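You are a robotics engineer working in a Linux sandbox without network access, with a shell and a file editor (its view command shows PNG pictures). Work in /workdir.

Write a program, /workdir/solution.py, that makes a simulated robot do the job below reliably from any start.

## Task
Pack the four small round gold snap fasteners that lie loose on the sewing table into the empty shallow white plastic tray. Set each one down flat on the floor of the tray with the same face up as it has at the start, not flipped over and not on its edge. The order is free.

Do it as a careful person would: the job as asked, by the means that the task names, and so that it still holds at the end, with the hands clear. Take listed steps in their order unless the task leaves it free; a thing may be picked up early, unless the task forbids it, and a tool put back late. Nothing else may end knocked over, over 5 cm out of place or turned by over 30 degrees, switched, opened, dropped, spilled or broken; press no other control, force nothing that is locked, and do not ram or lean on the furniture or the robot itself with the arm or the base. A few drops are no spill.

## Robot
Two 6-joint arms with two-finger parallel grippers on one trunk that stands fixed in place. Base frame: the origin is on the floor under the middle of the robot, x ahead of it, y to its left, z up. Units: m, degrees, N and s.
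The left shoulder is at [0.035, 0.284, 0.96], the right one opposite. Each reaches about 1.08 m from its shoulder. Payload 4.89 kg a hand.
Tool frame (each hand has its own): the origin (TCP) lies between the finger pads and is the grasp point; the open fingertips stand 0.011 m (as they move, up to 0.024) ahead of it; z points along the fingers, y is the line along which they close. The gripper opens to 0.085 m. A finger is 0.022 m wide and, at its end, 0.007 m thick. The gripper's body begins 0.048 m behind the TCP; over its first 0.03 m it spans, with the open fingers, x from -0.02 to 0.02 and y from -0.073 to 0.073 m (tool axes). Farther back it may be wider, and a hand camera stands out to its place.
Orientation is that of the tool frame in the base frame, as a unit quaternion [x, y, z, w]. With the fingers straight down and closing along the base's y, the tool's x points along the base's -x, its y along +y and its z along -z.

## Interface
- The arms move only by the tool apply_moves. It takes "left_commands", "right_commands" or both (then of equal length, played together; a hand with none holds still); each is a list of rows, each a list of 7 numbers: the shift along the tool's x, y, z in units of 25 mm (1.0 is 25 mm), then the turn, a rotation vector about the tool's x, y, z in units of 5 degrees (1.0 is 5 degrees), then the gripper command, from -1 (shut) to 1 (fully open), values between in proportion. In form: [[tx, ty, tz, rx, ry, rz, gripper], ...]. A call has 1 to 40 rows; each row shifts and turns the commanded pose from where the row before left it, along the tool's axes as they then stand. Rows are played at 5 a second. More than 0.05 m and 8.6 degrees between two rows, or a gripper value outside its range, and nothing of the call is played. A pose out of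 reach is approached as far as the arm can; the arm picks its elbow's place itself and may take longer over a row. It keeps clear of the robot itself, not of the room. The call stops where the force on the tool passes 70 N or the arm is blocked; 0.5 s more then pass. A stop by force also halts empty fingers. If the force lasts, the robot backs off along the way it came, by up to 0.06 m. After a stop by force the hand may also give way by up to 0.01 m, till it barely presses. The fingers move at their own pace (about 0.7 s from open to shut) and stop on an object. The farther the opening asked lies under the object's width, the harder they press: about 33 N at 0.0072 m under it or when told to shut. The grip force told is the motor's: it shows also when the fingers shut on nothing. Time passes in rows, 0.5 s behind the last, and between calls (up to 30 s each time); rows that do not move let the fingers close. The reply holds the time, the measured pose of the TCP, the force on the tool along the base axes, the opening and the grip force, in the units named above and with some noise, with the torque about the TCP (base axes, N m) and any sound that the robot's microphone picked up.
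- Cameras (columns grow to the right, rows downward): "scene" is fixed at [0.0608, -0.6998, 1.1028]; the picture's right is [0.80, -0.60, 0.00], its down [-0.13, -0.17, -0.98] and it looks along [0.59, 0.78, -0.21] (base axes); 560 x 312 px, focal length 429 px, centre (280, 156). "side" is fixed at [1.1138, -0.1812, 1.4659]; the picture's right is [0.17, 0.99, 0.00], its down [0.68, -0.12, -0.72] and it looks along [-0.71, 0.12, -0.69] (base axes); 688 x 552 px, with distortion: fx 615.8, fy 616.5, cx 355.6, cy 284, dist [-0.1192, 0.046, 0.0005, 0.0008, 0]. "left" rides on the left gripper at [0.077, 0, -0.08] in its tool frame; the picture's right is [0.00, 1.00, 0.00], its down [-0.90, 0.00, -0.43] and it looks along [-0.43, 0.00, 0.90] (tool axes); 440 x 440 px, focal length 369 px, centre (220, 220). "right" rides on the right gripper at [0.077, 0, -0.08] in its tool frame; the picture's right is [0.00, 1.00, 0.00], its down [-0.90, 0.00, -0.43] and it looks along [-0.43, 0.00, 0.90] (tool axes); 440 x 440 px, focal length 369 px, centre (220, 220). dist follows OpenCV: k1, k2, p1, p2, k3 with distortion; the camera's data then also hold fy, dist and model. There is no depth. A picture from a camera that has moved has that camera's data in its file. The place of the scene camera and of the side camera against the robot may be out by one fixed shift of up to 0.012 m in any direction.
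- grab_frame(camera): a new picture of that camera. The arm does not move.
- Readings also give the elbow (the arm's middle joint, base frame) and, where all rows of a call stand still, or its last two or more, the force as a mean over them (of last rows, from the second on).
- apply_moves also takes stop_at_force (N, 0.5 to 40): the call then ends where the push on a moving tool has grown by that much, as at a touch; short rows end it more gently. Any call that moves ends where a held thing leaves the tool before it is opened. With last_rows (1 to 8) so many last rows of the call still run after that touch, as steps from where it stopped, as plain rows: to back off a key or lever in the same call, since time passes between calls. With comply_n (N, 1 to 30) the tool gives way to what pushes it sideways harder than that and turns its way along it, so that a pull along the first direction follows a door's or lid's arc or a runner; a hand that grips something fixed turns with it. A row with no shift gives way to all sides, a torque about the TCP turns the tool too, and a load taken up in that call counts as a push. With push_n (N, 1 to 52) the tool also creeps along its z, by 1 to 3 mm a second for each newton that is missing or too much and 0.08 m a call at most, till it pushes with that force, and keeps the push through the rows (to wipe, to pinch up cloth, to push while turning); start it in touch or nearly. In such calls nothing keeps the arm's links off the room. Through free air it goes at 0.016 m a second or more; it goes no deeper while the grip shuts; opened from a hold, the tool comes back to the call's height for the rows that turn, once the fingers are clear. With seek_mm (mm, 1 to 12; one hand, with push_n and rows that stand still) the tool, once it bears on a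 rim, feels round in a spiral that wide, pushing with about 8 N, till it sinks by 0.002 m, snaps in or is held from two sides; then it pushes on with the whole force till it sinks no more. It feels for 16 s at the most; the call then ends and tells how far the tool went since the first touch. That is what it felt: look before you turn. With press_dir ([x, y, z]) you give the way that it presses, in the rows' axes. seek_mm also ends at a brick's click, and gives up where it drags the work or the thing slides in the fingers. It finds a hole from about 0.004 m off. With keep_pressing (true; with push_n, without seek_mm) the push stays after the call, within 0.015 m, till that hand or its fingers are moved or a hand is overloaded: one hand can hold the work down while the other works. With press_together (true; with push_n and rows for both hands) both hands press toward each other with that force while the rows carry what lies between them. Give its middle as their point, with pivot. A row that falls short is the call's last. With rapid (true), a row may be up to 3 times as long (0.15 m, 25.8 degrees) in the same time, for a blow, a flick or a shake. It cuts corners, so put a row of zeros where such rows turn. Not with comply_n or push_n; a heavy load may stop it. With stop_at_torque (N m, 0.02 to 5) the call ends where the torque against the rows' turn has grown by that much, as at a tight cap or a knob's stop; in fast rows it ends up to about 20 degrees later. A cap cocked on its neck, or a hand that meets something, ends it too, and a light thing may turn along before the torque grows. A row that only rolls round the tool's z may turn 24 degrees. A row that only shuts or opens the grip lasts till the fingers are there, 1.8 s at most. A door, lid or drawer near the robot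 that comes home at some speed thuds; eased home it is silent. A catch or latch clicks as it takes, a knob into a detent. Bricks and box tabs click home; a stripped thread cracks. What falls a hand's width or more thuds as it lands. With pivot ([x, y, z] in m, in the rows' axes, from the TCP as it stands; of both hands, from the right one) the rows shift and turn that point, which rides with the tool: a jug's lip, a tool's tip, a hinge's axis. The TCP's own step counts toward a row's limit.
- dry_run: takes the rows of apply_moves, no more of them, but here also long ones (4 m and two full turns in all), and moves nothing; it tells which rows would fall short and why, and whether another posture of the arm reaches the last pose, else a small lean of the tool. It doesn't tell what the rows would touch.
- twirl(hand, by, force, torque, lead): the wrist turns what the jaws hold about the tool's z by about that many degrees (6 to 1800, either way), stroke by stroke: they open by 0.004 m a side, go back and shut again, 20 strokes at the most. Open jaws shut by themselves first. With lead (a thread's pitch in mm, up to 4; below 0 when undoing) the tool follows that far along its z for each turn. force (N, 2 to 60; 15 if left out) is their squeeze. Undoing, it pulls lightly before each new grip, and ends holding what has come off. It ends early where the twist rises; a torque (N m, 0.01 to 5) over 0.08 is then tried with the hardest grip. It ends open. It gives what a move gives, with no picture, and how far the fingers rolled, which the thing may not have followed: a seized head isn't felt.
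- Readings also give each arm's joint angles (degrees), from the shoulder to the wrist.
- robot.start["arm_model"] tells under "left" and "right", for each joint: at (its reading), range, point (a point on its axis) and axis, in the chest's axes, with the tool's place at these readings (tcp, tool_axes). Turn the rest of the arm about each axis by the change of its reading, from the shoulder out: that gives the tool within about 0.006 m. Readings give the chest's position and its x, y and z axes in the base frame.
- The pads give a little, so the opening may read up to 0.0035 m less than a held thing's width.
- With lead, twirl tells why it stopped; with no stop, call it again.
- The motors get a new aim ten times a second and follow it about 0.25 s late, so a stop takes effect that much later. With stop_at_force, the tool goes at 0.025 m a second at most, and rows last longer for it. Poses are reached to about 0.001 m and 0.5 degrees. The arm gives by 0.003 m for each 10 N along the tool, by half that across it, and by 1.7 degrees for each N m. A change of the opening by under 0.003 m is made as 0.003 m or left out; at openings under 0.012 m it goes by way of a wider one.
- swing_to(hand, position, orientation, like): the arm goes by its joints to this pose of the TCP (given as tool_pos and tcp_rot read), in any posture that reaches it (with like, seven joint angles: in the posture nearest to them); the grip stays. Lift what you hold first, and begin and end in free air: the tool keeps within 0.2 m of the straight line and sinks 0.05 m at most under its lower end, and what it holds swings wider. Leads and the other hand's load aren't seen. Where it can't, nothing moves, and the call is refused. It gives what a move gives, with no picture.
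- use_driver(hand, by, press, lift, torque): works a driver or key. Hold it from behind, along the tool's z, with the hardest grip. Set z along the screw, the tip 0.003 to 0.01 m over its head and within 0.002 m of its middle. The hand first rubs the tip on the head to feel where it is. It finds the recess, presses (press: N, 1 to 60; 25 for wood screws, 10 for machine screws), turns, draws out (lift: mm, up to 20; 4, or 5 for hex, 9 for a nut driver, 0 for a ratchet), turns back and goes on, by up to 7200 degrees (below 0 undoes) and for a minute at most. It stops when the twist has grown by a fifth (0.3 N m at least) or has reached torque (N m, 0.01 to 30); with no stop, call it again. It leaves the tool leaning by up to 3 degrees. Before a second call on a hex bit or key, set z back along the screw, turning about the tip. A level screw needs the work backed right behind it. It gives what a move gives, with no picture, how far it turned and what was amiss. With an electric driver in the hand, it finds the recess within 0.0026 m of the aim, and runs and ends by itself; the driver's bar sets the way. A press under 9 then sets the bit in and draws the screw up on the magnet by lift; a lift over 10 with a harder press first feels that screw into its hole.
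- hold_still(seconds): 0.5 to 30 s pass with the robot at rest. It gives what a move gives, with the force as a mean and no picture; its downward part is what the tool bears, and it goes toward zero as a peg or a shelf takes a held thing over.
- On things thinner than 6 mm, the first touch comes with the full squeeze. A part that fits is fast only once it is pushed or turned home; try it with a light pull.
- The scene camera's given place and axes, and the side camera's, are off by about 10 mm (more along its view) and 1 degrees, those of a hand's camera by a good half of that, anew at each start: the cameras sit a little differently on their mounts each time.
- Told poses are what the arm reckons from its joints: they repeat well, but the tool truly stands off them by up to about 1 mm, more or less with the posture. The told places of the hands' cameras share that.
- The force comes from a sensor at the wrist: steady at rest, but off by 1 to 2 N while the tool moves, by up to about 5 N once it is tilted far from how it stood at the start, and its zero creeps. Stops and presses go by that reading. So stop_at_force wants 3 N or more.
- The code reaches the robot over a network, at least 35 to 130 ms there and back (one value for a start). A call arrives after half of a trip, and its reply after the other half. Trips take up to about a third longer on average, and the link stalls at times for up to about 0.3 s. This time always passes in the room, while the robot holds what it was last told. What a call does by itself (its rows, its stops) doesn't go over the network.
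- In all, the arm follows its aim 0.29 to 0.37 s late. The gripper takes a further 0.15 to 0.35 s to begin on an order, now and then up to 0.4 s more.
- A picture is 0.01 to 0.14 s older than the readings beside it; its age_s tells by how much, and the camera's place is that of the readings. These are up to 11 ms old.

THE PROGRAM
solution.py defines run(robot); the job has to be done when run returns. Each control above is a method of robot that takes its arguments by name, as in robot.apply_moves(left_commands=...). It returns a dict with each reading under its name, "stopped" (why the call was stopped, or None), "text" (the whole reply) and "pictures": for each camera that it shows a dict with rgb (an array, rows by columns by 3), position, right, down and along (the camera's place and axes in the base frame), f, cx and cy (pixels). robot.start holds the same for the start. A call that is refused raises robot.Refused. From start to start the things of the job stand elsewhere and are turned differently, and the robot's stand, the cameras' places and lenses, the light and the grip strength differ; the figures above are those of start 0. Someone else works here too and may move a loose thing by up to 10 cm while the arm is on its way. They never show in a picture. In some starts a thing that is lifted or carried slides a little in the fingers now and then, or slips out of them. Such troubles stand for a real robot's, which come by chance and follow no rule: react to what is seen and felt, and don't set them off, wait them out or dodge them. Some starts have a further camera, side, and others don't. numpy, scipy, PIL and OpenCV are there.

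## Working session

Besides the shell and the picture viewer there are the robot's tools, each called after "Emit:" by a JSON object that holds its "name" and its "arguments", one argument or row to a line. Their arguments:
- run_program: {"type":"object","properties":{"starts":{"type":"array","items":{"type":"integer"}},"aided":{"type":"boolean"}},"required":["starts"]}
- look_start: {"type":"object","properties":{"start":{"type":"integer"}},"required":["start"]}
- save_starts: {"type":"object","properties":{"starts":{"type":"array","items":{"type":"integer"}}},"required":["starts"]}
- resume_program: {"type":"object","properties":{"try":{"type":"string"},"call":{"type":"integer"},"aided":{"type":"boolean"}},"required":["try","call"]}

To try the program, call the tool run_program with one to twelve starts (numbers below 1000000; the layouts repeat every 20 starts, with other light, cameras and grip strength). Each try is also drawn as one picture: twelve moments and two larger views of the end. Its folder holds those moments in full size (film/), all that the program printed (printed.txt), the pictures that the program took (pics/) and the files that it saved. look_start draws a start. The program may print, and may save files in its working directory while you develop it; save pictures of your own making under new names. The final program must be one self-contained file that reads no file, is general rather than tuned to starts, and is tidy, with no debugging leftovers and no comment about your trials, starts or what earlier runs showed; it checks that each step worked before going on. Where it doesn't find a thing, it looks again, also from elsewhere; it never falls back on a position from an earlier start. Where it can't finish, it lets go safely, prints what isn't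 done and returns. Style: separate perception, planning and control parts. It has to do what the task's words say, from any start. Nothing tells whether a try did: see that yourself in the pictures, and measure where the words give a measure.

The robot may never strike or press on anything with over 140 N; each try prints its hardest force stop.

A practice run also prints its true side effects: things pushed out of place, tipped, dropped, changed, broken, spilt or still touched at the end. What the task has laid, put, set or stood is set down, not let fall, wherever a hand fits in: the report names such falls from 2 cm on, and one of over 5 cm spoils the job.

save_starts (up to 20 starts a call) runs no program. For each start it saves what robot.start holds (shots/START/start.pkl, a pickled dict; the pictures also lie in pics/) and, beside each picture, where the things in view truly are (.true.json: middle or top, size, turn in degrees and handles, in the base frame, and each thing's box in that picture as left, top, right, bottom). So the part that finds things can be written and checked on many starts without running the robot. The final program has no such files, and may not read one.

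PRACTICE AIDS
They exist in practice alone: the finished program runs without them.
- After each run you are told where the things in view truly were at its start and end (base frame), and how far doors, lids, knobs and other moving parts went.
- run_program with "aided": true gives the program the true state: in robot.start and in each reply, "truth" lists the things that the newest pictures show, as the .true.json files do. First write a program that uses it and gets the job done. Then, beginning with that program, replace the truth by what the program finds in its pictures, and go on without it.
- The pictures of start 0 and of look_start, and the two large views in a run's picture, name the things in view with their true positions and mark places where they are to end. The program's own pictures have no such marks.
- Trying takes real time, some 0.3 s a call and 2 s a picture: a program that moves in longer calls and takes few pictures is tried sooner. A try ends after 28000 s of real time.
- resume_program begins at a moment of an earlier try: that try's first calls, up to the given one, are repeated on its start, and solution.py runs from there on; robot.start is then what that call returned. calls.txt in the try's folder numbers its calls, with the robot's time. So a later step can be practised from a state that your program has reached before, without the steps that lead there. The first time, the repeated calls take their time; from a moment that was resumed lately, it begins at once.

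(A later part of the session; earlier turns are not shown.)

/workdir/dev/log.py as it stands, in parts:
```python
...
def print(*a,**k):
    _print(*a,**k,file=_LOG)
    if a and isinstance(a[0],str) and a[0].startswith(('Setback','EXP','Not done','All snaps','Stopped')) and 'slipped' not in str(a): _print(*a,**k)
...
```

```bash
cd /workdir && grep -h MISS runs/020_start13/log.txt | head -30; grep -h MISS runs/020_start9/log.txt | head -12; f=runs/020_start9/log.txt; grep -B3 "a snap isn't where it was$" $f | cut -c1-230 | tail -22;  grep -B3 "a snap isn't where it was$" runs/020_start6/log.txt | cut -c1-230
```

```text
    MISS 1.4 mm of 38 [ 0.5264  0.7397 -1.    ]
    MISS 1.2 mm of 347 [-0.1457 -0.655  -1.0001]
    MISS 1.3 mm of 1 [ 0.1432  1.2669 -0.2999]
    MISS 1.2 mm of 38 [-0.8064  0.5517 -0.7   ]
    MISS 1.3 mm of 572 [ 1.048   0.748  -0.2999]
    MISS 1.3 mm of 409 [-1.2227  0.3977 -0.2001]
    MISS 1.4 mm of 96 [ 0.3222 -1.2985  0.4004]
    MISS 1.3 mm of 98 [-0.9952  0.3327 -0.7748]
    MISS 2.8 mm of 567 [-2.348  0.    -1.6  ]
    MISS 1.4 mm of 222 [-0.352   0.148  -1.2999]
    MISS 1.4 mm of 222 [ 1.004  -0.4     0.9002]
    MISS 1.2 mm of 382 [-0.996  -0.052  -0.6998]
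    MISS 2.1 mm of 610 [1.9261 0.4396 0.7   ]
    MISS 1.3 mm of 192 [-0.0679  0.2845  1.3001]
    MISS 2.0 mm of 481 [-1.6765  0.2124 -1.1   ]
    MISS 1.6 mm of 183 [1.3934 0.5458 0.5   ]
    MISS 1.5 mm of 183 [1.3633 0.0791 0.6   ]
    MISS 3.5 mm of 727 [-3.1039 -0.7041 -1.3996]
    MISS 1.4 mm of 180 [ 1.2404 -0.1875  0.7   ]
    MISS 1.8 mm of 183 [-1.3644 -0.1875 -1.1   ]
    MISS 2.2 mm of 600 [ 0.7962 -0.0042  2.0004]
    MISS 2.3 mm of 452 [ 1.8132 -1.1078  0.9   ]
    MISS 1.8 mm of 336 [-1.0559  1.4959  0.1006]
    MISS 1.3 mm of 222 [ 1.296  -0.0521  0.1002]
    MISS 1.8 mm of 367 [-1.6038 -0.4042 -0.5996]
    MISS 2.7 mm of 611 [ 2.5336 -0.4293  0.8   ]
    MISS 1.5 mm of 192 [-0.5538  0.7706  1.1001]
    MISS 2.4 mm of 481 [-1.7473  0.0928 -1.6999]
    MISS 1.3 mm of 183 [1.0876 0.2595 0.6001]
    MISS 2.4 mm of 183 [2.0575 0.3928 1.2001]
    MISS 1.3 mm of 35 [ 0.8762 -0.1153 -0.9481]
    MISS 1.2 mm of 7 [ 0.2339  0.7163 -0.9708]
    MISS 1.2 mm of 82 [ 0.534  1.046 -0.3  ]
    MISS 1.3 mm of 600 [-1.2 -0.4  0.1]
    MISS 1.3 mm of 9 [ 0.1035 -1.1992  0.6   ]
    MISS 1.4 mm of 54 [-0.0382  1.2391 -0.7   ]
    MISS 1.3 mm of 55 [-0.8699  0.7608 -0.5   ]
    MISS 1.3 mm of 60 [-0.058  -1.1866  0.4   ]
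    MISS 1.3 mm of 82 [ 0.787  -0.7796 -0.6   ]
    MISS 1.3 mm of 7 [-0.0472  0.6753  1.09  ]
    MISS 1.5 mm of 1 [ 0.0339  1.2661 -0.8   ]
    MISS 1.8 mm of 513 [ 1.2245  0.8322 -0.9999]
    find_snaps -> [S(0.7037,0.0305 c0.91), S(0.6709,0.0157 c0.96), S(0.6181,0.0244 c1.17 RIM), S(0.6026,0.0449 c1.17 RIM)]
Setback: a snap isn't where it was
--
429 762.2 left 4 [0.6958, 0.0349, 0.9539] gap 0.0304 0.0 F [-1.1, 0.1, -0.2]  
430 look left ['sight', 'examine', 'advance'] s(0.604,0.045,0.837 t0) s(0.671,0.015,0.806 t0) s(0.705,0.029,0.806 t0) s(0.619,0.025,0.837 t0) p(0.670,0.047,0.817 t0)
    find_snaps -> [S(0.7049,0.0296 c0.97), S(0.6715,0.0148 c0.96), S(0.6184,0.0235 c1.18 RIM), S(0.6036,0.0444 c1.06 RIM)]
Setback: a snap isn't where it was
--
467 827.8 left 3 [0.6473, 0.071, 0.9528] gap 0.0304 0.1 F [-1.2, -0.6, -0.2]  
468 look left ['sight', 'examine', 'advance'] s(0.604,0.045,0.837 t0) s(0.671,0.015,0.806 t0) s(0.705,0.029,0.806 t0) s(0.619,0.025,0.837 t0) p(0.670,0.047,0.817 t0)
    find_snaps -> [S(0.7051,0.0296 c0.99), S(0.6715,0.0149 c0.97), S(0.6182,0.0237 c1.22 RIM), S(0.6027,0.0446 c1.20 RIM)]
Setback: a snap isn't where it was
--
    MISS 1.5 mm of 68 [-0.2725  0.7166 -1.2998]
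472 look left ['sight', 'examine', 'advance'] s(0.604,0.045,0.837 t0) s(0.671,0.015,0.806 t0) s(0.705,0.029,0.806 t0) s(0.619,0.025,0.837 t0) p(0.670,0.047,0.817 t0)
    find_snaps -> [S(0.7049,0.0296 c0.97), S(0.6714,0.0150 c0.96), S(0.6181,0.0239 c1.20 RIM), S(0.6027,0.0447 c1.16 RIM)]
Setback: a snap isn't where it was
--
530 943.5 right 7 [0.8144, -0.6208, 0.9535] gap 0.0304 0.1 F [0.3, -0.2, -0.2]  
531 look right ['sight', 'examine', 'advance'] s(0.604,0.045,0.837 t0) s(0.671,0.015,0.806 t0) s(0.705,0.029,0.806 t0) s(0.619,0.025,0.837 t0)
    find_snaps -> []
Setback: a snap isn't where it was
158 301.2 left 7 [0.7405, 0.1855, 0.9536] gap 0.0299 0.1 F [-0.3, -0.7, 0.5]  
159 look left ['sight', 'examine', 'advance'] s(0.687,0.098,0.806 t0) s(0.668,0.165,0.837 t0) s(0.670,0.047,0.806 t0) s(0.672,0.046,0.811 t0) p(0.664,0.077,0.817 t0)
    find_snaps -> [S(0.6877,0.0964 c1.01), S(0.6677,0.1652 c1.19 RIM)]
Setback: a snap isn't where it was
--
162 305.5 left 6 [0.7383, 0.1684, 0.9537] gap 0.0299 0.0 F [-0.5, 0.0, 0.7]  
163 look left ['sight', 'examine', 'advance'] s(0.687,0.098,0.806 t0) s(0.668,0.165,0.837 t0) s(0.670,0.047,0.806 t0) s(0.672,0.046,0.811 t0) p(0.664,0.077,0.817 t0)
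    find_snaps -> [S(0.6875,0.0966 c1.01), S(0.6716,0.0437 c1.30), S(0.6675,0.1654 c1.20 RIM)]
Setback: a snap isn't where it was
```

```bash
cd /workdir && awk 'length>120{print FILENAME": "FNR": "length}' dev/core.py; python3 -m pyflakes dev/core.py 2>&1 | head; python3 - <<'EOF'
import re,ast
s=open('/workdir/dev/core.py').read(); t=ast.parse(s)
names=set()
for n in ast.walk(t):
    if isinstance(n,(ast.FunctionDef,ast.ClassDef)): names.add(n.name)
    if isinstance(n,ast.Name) and isinstance(n.ctx,ast.Store): names.add(n.id)
    if isinstance(n,ast.Attribute) and isinstance(n.ctx,ast.Store): names.add(n.attr)
    if isinstance(n,ast.alias): names.add(n.asname or n.name)
print('used once:',[n for n in names if len(re.findall(r'\b'+n+r'\b',s))<2])
EOF
grep -n -i "truth\|open(\|pickle\|debug\|trial\b\|earlier" dev/core.py; cp dev/core.py solution.py
cat > dev/ends.py <<'EOF'
"""the tray in the last picture of each run, enlarged"""
import sys,glob,cv2,numpy as np
ims=[]
for d in sys.argv[1:]:
    f=sorted(glob.glob(d+'/pics/*_left.png')+glob.glob(d+'/pics/*_right.png'),key=lambda p:int(p.split('/')[-1].split('_')[0]))[-1]
    im=cv2.imread(f); b,g,r=cv2.split(np.log(cv2.GaussianBlur(im.astype(np.float32),(0,0),0.7)+8)); y=2*g-r-b
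    m=(y>np.median(y)+0.4)&(r>g); m[:120]=0; m[360:]=0; m[:,:120]=0; m[:,320:]=0
    ys,xs=np.nonzero(m); c=(float(xs.mean()),float(ys.mean())) if len(xs) else (220.,240.)
    crop=cv2.resize(cv2.getRectSubPix(im,(132,132),c),(396,396),interpolation=cv2.INTER_CUBIC)
    crop=np.clip(crop*(215/np.percentile(crop,90)),0,255).astype(np.uint8)
    cv2.putText(crop,d.split('_')[-1]+' '+f.split('/')[-1],(5,16),0,0.5,(0,0,255),1); ims.append(crop)
while len(ims)%4: ims.append(np.zeros_like(ims[0]))
cv2.imwrite('/workdir/pics/ends.png',np.vstack([np.hstack(ims[k:k+4]) for k in range(0,len(ims),4)]))
EOF
```

```text
python3.13: No module named pyflakes
used once: []
510:    def trial(face, axis, lift, stud_yaw=0.0):
515:        lying = trial(STUD_UP, [0, 0, 1], SNAP_HEIGHT / 2)
517:        lying = trial(STUD_DOWN, [0, 0, -1], SNAP_HEIGHT / 2)
518:    standing = [trial(ON_EDGE, [*heading(yaw), 0], SNAP_RADIUS, yaw) for yaw in np.arange(-180, 180, 6.0)]
```

Emit:
{"name": "run_program", "arguments": {
  "starts": [203,204,205,206,207,208,209,210,211,212]
}}

```text
start 203: the program ran to its end; ended at 276 s after 142 calls; force stops 0; side effects: none; picture: runs/021_start203/film.png
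truly, at the start (base frame, m): snap fastener middle [0.671, -0.311, 0.802], turned 152.0 degrees; pod tray top [0.66, -0.162, 0.804], turned 98.0 degrees; snap fastener middle [0.705, -0.378, 0.802], turned -66.0 degrees; snap fastener middle [0.769, 0.128, 0.802], turned -162.0 degrees; snap fastener middle [0.593, 0.135, 0.802], turned -66.0 degrees; pod tray middle [0.66, -0.162, 0.817], turned 98.0 degrees; pincushion middle [0.853, 0.155, 0.831], turned 84.0 degrees; snap press lever middle [0.898, -0.101, 1.08], turned to -0.0 degrees (shut 0.0, open 40.0); sewing machine stitch length dial middle [0.981, 0.172, 1.015], turned to 60.0 degrees (shut 0.0, open 120.0); little wreath middle [0.834, -0.386, 0.811], turned 84.0 degrees; leather tab middle [0.852, 0.055, 0.801], turned 174.0 degrees; gift bow middle [0.781, -0.511, 0.811], turned 84.0 degrees; snap press ram middle [0.915, -0.103, 0.938], slid to -0.0 (shut 0.0, open 0.06); sewing machine run button middle [0.985, 0.171, 0.91], slid to -0.0 (shut 0.0, open 0.004); quilted coaster middle [0.884, 0.303, 0.802], turned 84.0 degrees; sewing machine power switch middle [0.949, 0.195, 0.838], slid to 0.0 (shut 0.0, open 0.018)
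truly, at the end (base frame, m): snap fastener middle [0.637, -0.137, 0.806], turned 155.0 degrees; pod tray top [0.66, -0.162, 0.804], turned 98.0 degrees; snap fastener middle [0.681, -0.186, 0.806], turned -67.0 degrees; snap fastener middle [0.645, -0.191, 0.806], turned -158.0 degrees; snap fastener middle [0.673, -0.132, 0.806], turned -66.0 degrees; gift bow middle [0.781, -0.511, 0.811], turned 84.0 degrees
truly, parts that move: snap press lever turns from 0 (shut) to 40 (open) degrees: -0 at the start, -0 to -0 on the way, -0 at the end; sewing machine stitch length dial turns from 0 (shut) to 120 (open) degrees: 60 at the start, 60 to 60 on the way, 60 at the end; snap press ram slides from 0 (shut) to 60 (open) mm: -0 at the start, -0 to -0 on the way, -0 at the end; sewing machine run button slides from 0 (shut) to 4 (open) mm: -0 at the start, -0 to -0 on the way, -0 at the end; sewing machine power switch slides from 0 (shut) to 18 (open) mm: 0 at the start, 0 to 0 on the way, 0 at the end; sewing machine hand wheel turns from 0 (shut) to 360 (open) degrees: -0 at the start, -0 to -0 on the way, -0 at the end; glue gun stand switch slides from 0 (shut) to 18 (open) mm: 0 at the start, 0 to 0 on the way, 0 at the end
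Setback: a snap slipped out of the fingers
All snaps lie in the tray.

start 204: the program ran to its end; ended at 239 s after 127 calls; force stops 0; side effects: none; picture: runs/021_start204/film.png
truly, at the start (base frame, m): snap fastener middle [0.671, -0.202, 0.802], turned -92.0 degrees; pod tray top [0.594, 0.044, 0.804], turned -101.0 degrees; snap fastener middle [0.711, 0.0, 0.802], turned 45.0 degrees; snap fastener middle [0.639, 0.252, 0.802], turned 59.0 degrees; snap fastener middle [0.532, 0.396, 0.802], turned 68.0 degrees; pincushion middle [0.805, 0.286, 0.831], turned 93.0 degrees; quilted coaster middle [0.811, 0.436, 0.802], turned 93.0 degrees; snap press lever middle [0.892, 0.04, 1.08], turned to -0.0 degrees (shut 0.0, open 40.0); pod tray middle [0.594, 0.044, 0.817], turned -101.0 degrees; leather tab middle [0.821, 0.186, 0.801], turned -177.0 degrees; little wreath middle [0.876, -0.251, 0.811], turned 93.0 degrees; quilted coaster middle [0.803, 0.576, 0.802], turned 93.0 degrees; snap press ram middle [0.909, 0.041, 0.938], slid to -0.0 (shut 0.0, open 0.06); gift bow middle [0.844, -0.383, 0.811], turned 93.0 degrees
truly, at the end (base frame, m): snap fastener middle [0.61, 0.06, 0.806], turned -96.0 degrees; pod tray top [0.594, 0.044, 0.804], turned -101.0 degrees; snap fastener middle [0.605, 0.014, 0.806], turned 42.0 degrees; snap fastener middle [0.578, 0.075, 0.806], turned 61.0 degrees; snap fastener middle [0.569, 0.021, 0.806], turned 65.0 degrees; quilted coaster middle [0.803, 0.576, 0.802], turned 93.0 degrees
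truly, parts that move: snap press lever turns from 0 (shut) to 40 (open) degrees: -0 at the start, -0 to -0 on the way, -0 at the end; snap press ram slides from 0 (shut) to 60 (open) mm: -0 at the start, -0 to -0 on the way, -0 at the end; sewing machine hand wheel turns from 0 (shut) to 360 (open) degrees: -0 at the start, -0 to -0 on the way, -0 at the end
All snaps lie in the tray.

start 205: the program ran to its end; ended at 262 s after 139 calls; force stops 0; side effects: none; picture: runs/021_start205/film.png
truly, at the start (base frame, m): snap fastener middle [0.512, -0.098, 0.802], turned -36.0 degrees; pod tray top [0.603, -0.086, 0.804], turned 84.0 degrees; snap fastener middle [0.608, -0.271, 0.802], turned 34.0 degrees; snap fastener middle [0.697, -0.054, 0.802], turned 25.0 degrees; snap fastener middle [0.562, 0.194, 0.802], turned -54.0 degrees; pincushion middle [0.817, 0.123, 0.831], turned 84.0 degrees; pod tray middle [0.603, -0.086, 0.817], turned 84.0 degrees; snap press lever middle [0.863, -0.134, 1.08], turned to -0.0 degrees (shut 0.0, open 40.0); little wreath middle [0.799, -0.418, 0.811], turned 84.0 degrees; quilted coaster middle [0.848, 0.27, 0.802], turned 84.0 degrees; leather tab middle [0.816, 0.022, 0.801], turned 174.0 degrees; sewing machine stitch length dial middle [0.945, 0.139, 1.015], turned to 60.0 degrees (shut 0.0, open 120.0); gift bow middle [0.745, -0.543, 0.811], turned 84.0 degrees; snap press ram middle [0.88, -0.135, 0.938], slid to -0.0 (shut 0.0, open 0.06); sewing machine power switch middle [0.914, 0.163, 0.838], slid to 0.0 (shut 0.0, open 0.018); sewing machine run button middle [0.95, 0.139, 0.91], slid to -0.0 (shut 0.0, open 0.004)
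truly, at the end (base frame, m): snap fastener middle [0.617, -0.114, 0.806], turned -37.0 degrees; pod tray top [0.603, -0.086, 0.804], turned 84.0 degrees; snap fastener middle [0.626, -0.059, 0.806], turned 16.0 degrees; snap fastener middle [0.586, -0.057, 0.806], turned 23.0 degrees; snap fastener middle [0.579, -0.11, 0.806], turned -80.0 degrees; gift bow middle [0.745, -0.543, 0.811], turned 84.0 degrees; little wreath middle [0.799, -0.418, 0.811], turned 84.0 degrees
truly, parts that move: snap press lever turns from 0 (shut) to 40 (open) degrees: -0 at the start, -0 to -0 on the way, -0 at the end; sewing machine stitch length dial turns from 0 (shut) to 120 (open) degrees: 60 at the start, 60 to 60 on the way, 60 at the end; snap press ram slides from 0 (shut) to 60 (open) mm: -0 at the start, -0 to -0 on the way, -0 at the end; sewing machine power switch slides from 0 (shut) to 18 (open) mm: 0 at the start, 0 to 0 on the way, 0 at the end; sewing machine run button slides from 0 (shut) to 4 (open) mm: -0 at the start, -0 to -0 on the way, -0 at the end; glue gun stand switch slides from 0 (shut) to 18 (open) mm: 0 at the start, 0 to 0 on the way, 0 at the end
Setback: a snap slipped out of the fingers
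All snaps lie in the tray.

start 206: the program ran to its end; ended at 246 s after 130 calls; force stops 0; side effects: none; picture: runs/021_start206/film.png
truly, at the start (base frame, m): snap fastener middle [0.558, -0.044, 0.802], turned 19.0 degrees; pod tray top [0.664, 0.077, 0.804], turned 71.0 degrees; snap fastener middle [0.594, -0.137, 0.802], turned -1.0 degrees; snap fastener middle [0.761, 0.224, 0.802], turned -50.0 degrees; snap fastener middle [0.529, 0.096, 0.802], turned -111.0 degrees; little wreath middle [0.871, -0.293, 0.811], turned 88.0 degrees; pod tray middle [0.664, 0.077, 0.817], turned 71.0 degrees; pincushion middle [0.846, 0.248, 0.831], turned 88.0 degrees; sewing machine stitch length dial middle [0.972, 0.275, 1.015], turned to 60.0 degrees (shut 0.0, open 120.0); snap press lever middle [0.911, -0.004, 1.08], turned to -0.0 degrees (shut 0.0, open 40.0); leather tab middle [0.853, 0.148, 0.801], turned 178.0 degrees; snap press ram middle [0.929, -0.004, 0.938], slid to -0.0 (shut 0.0, open 0.06); sewing machine run button middle [0.977, 0.275, 0.91], slid to -0.0 (shut 0.0, open 0.004); quilted coaster middle [0.865, 0.398, 0.802], turned 88.0 degrees; sewing machine power switch middle [0.939, 0.296, 0.838], slid to 0.0 (shut 0.0, open 0.018)
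truly, at the end (base frame, m): snap fastener middle [0.654, 0.109, 0.806], turned 14.0 degrees; pod tray top [0.664, 0.077, 0.804], turned 71.0 degrees; snap fastener middle [0.697, 0.099, 0.806], turned -12.0 degrees; snap fastener middle [0.671, 0.047, 0.806], turned -54.0 degrees; snap fastener middle [0.637, 0.057, 0.806], turned -120.0 degrees
truly, parts that move: sewing machine stitch length dial turns from 0 (shut) to 120 (open) degrees: 60 at the start, 60 to 60 on the way, 60 at the end; snap press lever turns from 0 (shut) to 40 (open) degrees: -0 at the start, -0 to -0 on the way, -0 at the end; snap press ram slides from 0 (shut) to 60 (open) mm: -0 at the start, -0 to -0 on the way, -0 at the end; sewing machine run button slides from 0 (shut) to 4 (open) mm: -0 at the start, -0 to -0 on the way, -0 at the end; sewing machine power switch slides from 0 (shut) to 18 (open) mm: 0 at the start, 0 to 0 on the way, 0 at the end; glue gun stand switch slides from 0 (shut) to 18 (open) mm: 0 at the start, 0 to 0 on the way, 0 at the end; sewing machine hand wheel turns from 0 (shut) to 360 (open) degrees: -0 at the start, -0 to -0 on the way, -0 at the end
All snaps lie in the tray.

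start 207: the program ran to its end; ended at 264 s after 142 calls; force stops 0; side effects: none; picture: runs/021_start207/film.png
truly, at the start (base frame, m): snap fastener middle [0.775, -0.346, 0.802], turned -84.0 degrees; pod tray top [0.626, 0.041, 0.804], turned 41.0 degrees; snap fastener middle [0.673, -0.096, 0.802], turned 98.0 degrees; snap fastener middle [0.714, 0.205, 0.802], turned 139.0 degrees; snap fastener middle [0.721, 0.444, 0.802], turned 125.0 degrees; pincushion middle [0.844, 0.256, 0.831], turned 93.0 degrees; pod tray middle [0.626, 0.041, 0.817], turned 41.0 degrees; sewing machine stitch length dial middle [0.968, 0.293, 1.015], turned to 60.0 degrees (shut 0.0, open 120.0); leather tab middle [0.86, 0.157, 0.801], turned -177.0 degrees; quilted coaster middle [0.851, 0.407, 0.802], turned 93.0 degrees; sewing machine power switch middle [0.933, 0.311, 0.838], slid to 0.0 (shut 0.0, open 0.018); snap press lever middle [0.93, 0.01, 1.08], turned to -0.0 degrees (shut 0.0, open 40.0); sewing machine hand wheel middle [1.036, 0.233, 1.015], turned to -0.0 degrees (shut 0.0, open 360.0); snap press ram middle [0.947, 0.011, 0.938], slid to -0.0 (shut 0.0, open 0.06); quilted coaster middle [0.844, 0.547, 0.802], turned 93.0 degrees; thread spool middle [1.027, 0.396, 1.096], turned 93.0 degrees
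truly, at the end (base frame, m): snap fastener middle [0.656, 0.049, 0.806], turned -105.0 degrees; pod tray top [0.626, 0.041, 0.804], turned 41.0 degrees; snap fastener middle [0.634, 0.072, 0.806], turned 58.0 degrees; snap fastener middle [0.615, 0.009, 0.806], turned 99.0 degrees; snap fastener middle [0.594, 0.037, 0.806], turned 61.0 degrees
truly, parts that move: sewing machine stitch length dial turns from 0 (shut) to 120 (open) degrees: 60 at the start, 60 to 60 on the way, 60 at the end; sewing machine power switch slides from 0 (shut) to 18 (open) mm: 0 at the start, 0 to 0 on the way, 0 at the end; snap press lever turns from 0 (shut) to 40 (open) degrees: -0 at the start, -0 to -0 on the way, -0 at the end; sewing machine hand wheel turns from 0 (shut) to 360 (open) degrees: -0 at the start, -0 to -0 on the way, -0 at the end; snap press ram slides from 0 (shut) to 60 (open) mm: -0 at the start, -0 to -0 on the way, -0 at the end; glue gun stand switch slides from 0 (shut) to 18 (open) mm: 0 at the start, 0 to 0 on the way, 0 at the end; glue gun trigger slides from 0 (shut) to 12 (open) mm: -0 at the start, -0 to -0 on the way, -0 at the end
Setback: a snap slipped out of the fingers
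All snaps lie in the tray.

start 208: the program ran to its end; ended at 234 s after 122 calls; force stops 0; side effects: none; picture: runs/021_start208/film.png
truly, at the start (base frame, m): snap fastener middle [0.525, -0.309, 0.802], turned -70.0 degrees; pod tray top [0.74, -0.136, 0.804], turned -88.0 degrees; snap fastener middle [0.754, -0.375, 0.802], turned 5.0 degrees; snap fastener middle [0.605, -0.087, 0.802], turned -105.0 degrees; snap fastener middle [0.607, 0.236, 0.802], turned -25.0 degrees; gift bow middle [0.81, -0.559, 0.811], turned 85.0 degrees; little wreath middle [0.862, -0.433, 0.811], turned 85.0 degrees; pod tray middle [0.74, -0.136, 0.817], turned -88.0 degrees; pincushion middle [0.872, 0.108, 0.831], turned 85.0 degrees; snap press lever middle [0.922, -0.147, 1.08], turned to -0.0 degrees (shut 0.0, open 40.0); calico remnant middle [0.876, -0.694, 0.801], its own corners [[0.996, -0.811, 0.801], [1.018, -0.612, 0.801], [0.761, -0.583, 0.801], [0.739, -0.782, 0.801]], 100% lying open; leather tab middle [0.873, 0.008, 0.801], turned 175.0 degrees
truly, at the end (base frame, m): snap fastener middle [0.756, -0.163, 0.806], turned -70.0 degrees; pod tray top [0.74, -0.136, 0.804], turned -88.0 degrees; snap fastener middle [0.719, -0.11, 0.806], turned 39.0 degrees; snap fastener middle [0.721, -0.164, 0.806], turned -107.0 degrees; snap fastener middle [0.763, -0.103, 0.806], turned -23.0 degrees; gift bow middle [0.81, -0.559, 0.811], turned 85.0 degrees
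truly, parts that move: snap press lever turns from 0 (shut) to 40 (open) degrees: -0 at the start, -0 to -0 on the way, -0 at the end; sewing machine power switch slides from 0 (shut) to 18 (open) mm: 0 at the start, 0 to 0 on the way, 0 at the end; sewing machine stitch length dial turns from 0 (shut) to 120 (open) degrees: 60 at the start, 60 to 60 on the way, 60 at the end; sewing machine run button slides from 0 (shut) to 4 (open) mm: -0 at the start, -0 to -0 on the way, -0 at the end; snap press ram slides from 0 (shut) to 60 (open) mm: -0 at the start, -0 to -0 on the way, -0 at the end; sewing machine hand wheel turns from 0 (shut) to 360 (open) degrees: -0 at the start, -0 to -0 on the way, -0 at the end; glue gun stand switch slides from 0 (shut) to 18 (open) mm: 0 at the start, 0 to 0 on the way, 0 at the end; glue gun trigger slides from 0 (shut) to 12 (open) mm: -0 at the start, -0 to -0 on the way, -0 at the end
All snaps lie in the tray.

start 209: the program ran to its end; ended at 271 s after 138 calls; force stops 0; side effects: none; picture: runs/021_start209/film.png
truly, at the start (base frame, m): snap fastener middle [0.563, -0.113, 0.802], turned -107.0 degrees; pod tray top [0.67, 0.047, 0.804], turned 128.0 degrees; snap fastener middle [0.71, -0.221, 0.802], turned -44.0 degrees; snap fastener middle [0.488, 0.22, 0.802], turned -161.0 degrees; snap fastener middle [0.707, 0.328, 0.802], turned 119.0 degrees; pincushion middle [0.792, 0.313, 0.831], turned 95.0 degrees; gift bow middle [0.851, -0.354, 0.811], turned 95.0 degrees; little wreath middle [0.88, -0.221, 0.811], turned 95.0 degrees; quilted coaster middle [0.794, 0.464, 0.802], turned 95.0 degrees; sewing machine power switch middle [0.879, 0.371, 0.838], slid to 0.0 (shut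 0.0, open 0.018); leather tab middle [0.811, 0.214, 0.801], turned -175.0 degrees; sewing machine hand wheel middle [0.984, 0.297, 1.015], turned to -0.0 degrees (shut 0.0, open 360.0); sewing machine middle [0.966, 0.499, 0.943], turned -85.0 degrees; snap press lever middle [0.887, 0.07, 1.08], turned to -0.0 degrees (shut 0.0, open 40.0); pod tray middle [0.67, 0.047, 0.817], turned 128.0 degrees; quilted coaster middle [0.782, 0.603, 0.802], turned 95.0 degrees
truly, at the end (base frame, m): snap fastener middle [0.698, 0.036, 0.806], turned -92.0 degrees; pod tray top [0.67, 0.047, 0.804], turned 128.0 degrees; snap fastener middle [0.662, 0.081, 0.806], turned -21.0 degrees; snap fastener middle [0.639, 0.057, 0.806], turned -134.0 degrees; snap fastener middle [0.671, 0.014, 0.806], turned 132.0 degrees; quilted coaster middle [0.794, 0.464, 0.802], turned 95.0 degrees
truly, parts that move: sewing machine power switch slides from 0 (shut) to 18 (open) mm: 0 at the start, 0 to 0 on the way, 0 at the end; sewing machine hand wheel turns from 0 (shut) to 360 (open) degrees: -0 at the start, -0 to -0 on the way, -0 at the end; snap press lever turns from 0 (shut) to 40 (open) degrees: -0 at the start, -0 to -0 on the way, -0 at the end; snap press ram slides from 0 (shut) to 60 (open) mm: -0 at the start, -0 to -0 on the way, -0 at the end; glue gun stand switch slides from 0 (shut) to 18 (open) mm: 0 at the start, 0 to 0 on the way, 0 at the end
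Setback: a snap isn't where it was
Setback: a snap isn't where it was
All snaps lie in the tray.

start 210: the program ran to its end; ended at 251 s after 129 calls; force stops 0; side effects: none; picture: runs/021_start210/film.png
truly, at the start (base frame, m): snap fastener middle [0.633, -0.273, 0.802], turned 143.0 degrees; pod tray top [0.588, 0.228, 0.804], turned -78.0 degrees; snap fastener middle [0.778, -0.044, 0.802], turned 73.0 degrees; snap fastener middle [0.629, 0.385, 0.802], turned -67.0 degrees; snap fastener middle [0.599, 0.495, 0.802], turned -180.0 degrees; pod tray middle [0.588, 0.228, 0.817], turned -78.0 degrees; sewing machine stitch length dial middle [0.951, 0.383, 1.015], turned to 60.0 degrees (shut 0.0, open 120.0); pincushion middle [0.829, 0.342, 0.831], turned 95.0 degrees; quilted coaster middle [0.83, 0.493, 0.802], turned 95.0 degrees; quilted coaster middle [0.818, 0.632, 0.802], turned 95.0 degrees; sewing machine run button middle [0.956, 0.384, 0.91], slid to -0.0 (shut 0.0, open 0.004); thread spool middle [1.006, 0.489, 1.096], turned 95.0 degrees; sewing machine power switch middle [0.916, 0.4, 0.838], slid to 0.0 (shut 0.0, open 0.018); snap press lever middle [0.924, 0.1, 1.08], turned to -0.0 degrees (shut 0.0, open 40.0); leather tab middle [0.848, 0.243, 0.801], turned -175.0 degrees; snap press ram middle [0.941, 0.101, 0.938], slid to -0.0 (shut 0.0, open 0.06)
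truly, at the end (base frame, m): snap fastener middle [0.608, 0.254, 0.806], turned 146.0 degrees; pod tray top [0.588, 0.228, 0.804], turned -78.0 degrees; snap fastener middle [0.565, 0.25, 0.806], turned 59.0 degrees; snap fastener middle [0.573, 0.198, 0.806], turned -67.0 degrees; snap fastener middle [0.609, 0.205, 0.806], turned -177.0 degrees; pod tray middle [0.588, 0.228, 0.817], turned -78.0 degrees
truly, parts that move: sewing machine stitch length dial turns from 0 (shut) to 120 (open) degrees: 60 at the start, 60 to 60 on the way, 60 at the end; sewing machine run button slides from 0 (shut) to 4 (open) mm: -0 at the start, -0 to -0 on the way, -0 at the end; sewing machine power switch slides from 0 (shut) to 18 (open) mm: 0 at the start, 0 to 0 on the way, 0 at the end; snap press lever turns from 0 (shut) to 40 (open) degrees: -0 at the start, -0 to -0 on the way, -0 at the end; snap press ram slides from 0 (shut) to 60 (open) mm: -0 at the start, -0 to -0 on the way, -0 at the end; sewing machine hand wheel turns from 0 (shut) to 360 (open) degrees: -0 at the start, -0 to -0 on the way, -0 at the end; glue gun stand switch slides from 0 (shut) to 18 (open) mm: 0 at the start, 0 to 0 on the way, 0 at the end; glue gun trigger slides from 0 (shut) to 12 (open) mm: -0 at the start, -0 to -0 on the way, -0 at the end
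All snaps lie in the tray.

start 211: the program ran to its end; ended at 256 s after 138 calls; force stops 0; side effects: none; picture: runs/021_start211/film.png
truly, at the start (base frame, m): snap fastener middle [0.511, -0.294, 0.802], turned 83.0 degrees; pod tray top [0.653, -0.009, 0.804], turned 2.0 degrees; snap fastener middle [0.693, -0.226, 0.802], turned -43.0 degrees; snap fastener middle [0.539, 0.253, 0.802], turned -69.0 degrees; snap fastener middle [0.477, 0.198, 0.802], turned -169.0 degrees; gift bow middle [0.816, -0.423, 0.811], turned 93.0 degrees; pincushion middle [0.782, 0.246, 0.831], turned 93.0 degrees; little wreath middle [0.85, -0.292, 0.811], turned 93.0 degrees; pod tray middle [0.653, -0.009, 0.817], turned 2.0 degrees; leather tab middle [0.797, 0.146, 0.801], turned -177.0 degrees; sewing machine stitch length dial middle [0.906, 0.282, 1.015], turned to 60.0 degrees (shut 0.0, open 120.0); quilted coaster middle [0.79, 0.396, 0.802], turned 93.0 degrees; snap press lever middle [0.868, 0.0, 1.08], turned to -0.0 degrees (shut 0.0, open 40.0); sewing machine run button middle [0.911, 0.282, 0.91], slid to -0.0 (shut 0.0, open 0.004); sewing machine power switch middle [0.872, 0.3, 0.838], slid to 0.0 (shut 0.0, open 0.018)
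truly, at the end (base frame, m): snap fastener middle [0.679, 0.006, 0.806], turned 6.0 degrees; pod tray top [0.653, -0.009, 0.804], turned 2.0 degrees; snap fastener middle [0.68, -0.025, 0.806], turned -128.0 degrees; snap fastener middle [0.625, -0.028, 0.806], turned -140.0 degrees; snap fastener middle [0.624, 0.009, 0.806], turned 115.0 degrees; quilted coaster middle [0.783, 0.536, 0.802], turned 93.0 degrees
truly, parts that move: sewing machine stitch length dial turns from 0 (shut) to 120 (open) degrees: 60 at the start, 60 to 60 on the way, 60 at the end; snap press lever turns from 0 (shut) to 40 (open) degrees: -0 at the start, -0 to -0 on the way, -0 at the end; sewing machine run button slides from 0 (shut) to 4 (open) mm: -0 at the start, -0 to -0 on the way, -0 at the end; sewing machine power switch slides from 0 (shut) to 18 (open) mm: 0 at the start, 0 to 0 on the way, 0 at the end; snap press ram slides from 0 (shut) to 60 (open) mm: -0 at the start, -0 to -0 on the way, -0 at the end; glue gun stand switch slides from 0 (shut) to 18 (open) mm: 0 at the start, 0 to 0 on the way, 0 at the end
Setback: the fingers didn't shut on the snap
Setback: a snap isn't where it was
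All snaps lie in the tray.

start 212: the program ran to its end; ended at 248 s after 143 calls; force stops 0; side effects: none; picture: runs/021_start212/film.png
truly, at the start (base frame, m): snap fastener middle [0.702, -0.143, 0.802], turned 46.0 degrees; pod tray top [0.68, -0.026, 0.804], turned 10.0 degrees; snap fastener middle [0.641, -0.148, 0.802], turned -159.0 degrees; snap fastener middle [0.535, -0.002, 0.802], turned 115.0 degrees; snap fastener middle [0.616, 0.31, 0.802], turned -108.0 degrees; pincushion middle [0.863, 0.187, 0.831], turned 85.0 degrees; pod tray middle [0.68, -0.026, 0.817], turned 10.0 degrees; sewing machine stitch length dial middle [0.991, 0.205, 1.015], turned to 60.0 degrees (shut 0.0, open 120.0); snap press lever middle [0.913, -0.069, 1.08], turned to -0.0 degrees (shut 0.0, open 40.0); leather tab middle [0.864, 0.086, 0.801], turned 175.0 degrees; little wreath middle [0.854, -0.354, 0.811], turned 85.0 degrees; sewing machine run button middle [0.996, 0.205, 0.91], slid to -0.0 (shut 0.0, open 0.004); quilted coaster middle [0.892, 0.335, 0.802], turned 85.0 degrees; sewing machine power switch middle [0.96, 0.228, 0.838], slid to 0.0 (shut 0.0, open 0.018); snap press ram middle [0.93, -0.07, 0.938], slid to -0.0 (shut 0.0, open 0.06); sewing machine hand wheel middle [1.05, 0.137, 1.015], turned to -0.0 degrees (shut 0.0, open 360.0)
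truly, at the end (base frame, m): snap fastener middle [0.704, -0.005, 0.806], turned -23.0 degrees; pod tray top [0.68, -0.026, 0.804], turned 10.0 degrees; snap fastener middle [0.709, -0.039, 0.806], turned 135.0 degrees; snap fastener middle [0.65, -0.013, 0.806], turned 45.0 degrees; snap fastener middle [0.655, -0.05, 0.806], turned -179.0 degrees; gift bow middle [0.802, -0.48, 0.811], turned 85.0 degrees
truly, parts that move: sewing machine stitch length dial turns from 0 (shut) to 120 (open) degrees: 60 at the start, 60 to 60 on the way, 60 at the end; snap press lever turns from 0 (shut) to 40 (open) degrees: -0 at the start, -0 to -0 on the way, -0 at the end; sewing machine run button slides from 0 (shut) to 4 (open) mm: -0 at the start, -0 to -0 on the way, -0 at the end; sewing machine power switch slides from 0 (shut) to 18 (open) mm: 0 at the start, 0 to 0 on the way, 0 at the end; snap press ram slides from 0 (shut) to 60 (open) mm: -0 at the start, -0 to -0 on the way, -0 at the end; sewing machine hand wheel turns from 0 (shut) to 360 (open) degrees: -0 at the start, -0 to -0 on the way, -0 at the end; glue gun stand switch slides from 0 (shut) to 18 (open) mm: 0 at the start, 0 to 0 on the way, 0 at the end
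Setback: the fingers didn't shut on the snap
Setback: a snap isn't where it was
All snaps lie in the tray.
```

```bash
cd /workdir && python3 dev/ends.py runs/021_start2{03,04,05,06,07,08,09,10,11,12}; ls runs/021_start211 runs/021_start211/pics | head -30; cat runs/021_start211/printed.txt
```

```text
runs/021_start211:
calls.txt
film
film.png
pics
printed.txt
solution.py

runs/021_start211/pics:
000_left.json
000_left.png
000_right.json
000_right.png
000_scene.json
000_scene.png
000_side.json
000_side.png
004_left.json
004_left.png
006_left.json
006_left.png
009_left.json
009_left.png
011_right.json
011_right.png
014_right.json
014_right.png
016_right.json
016_right.png
021_right.json
Setback: the fingers didn't shut on the snap
Setback: a snap isn't where it was
All snaps lie in the tray.
```

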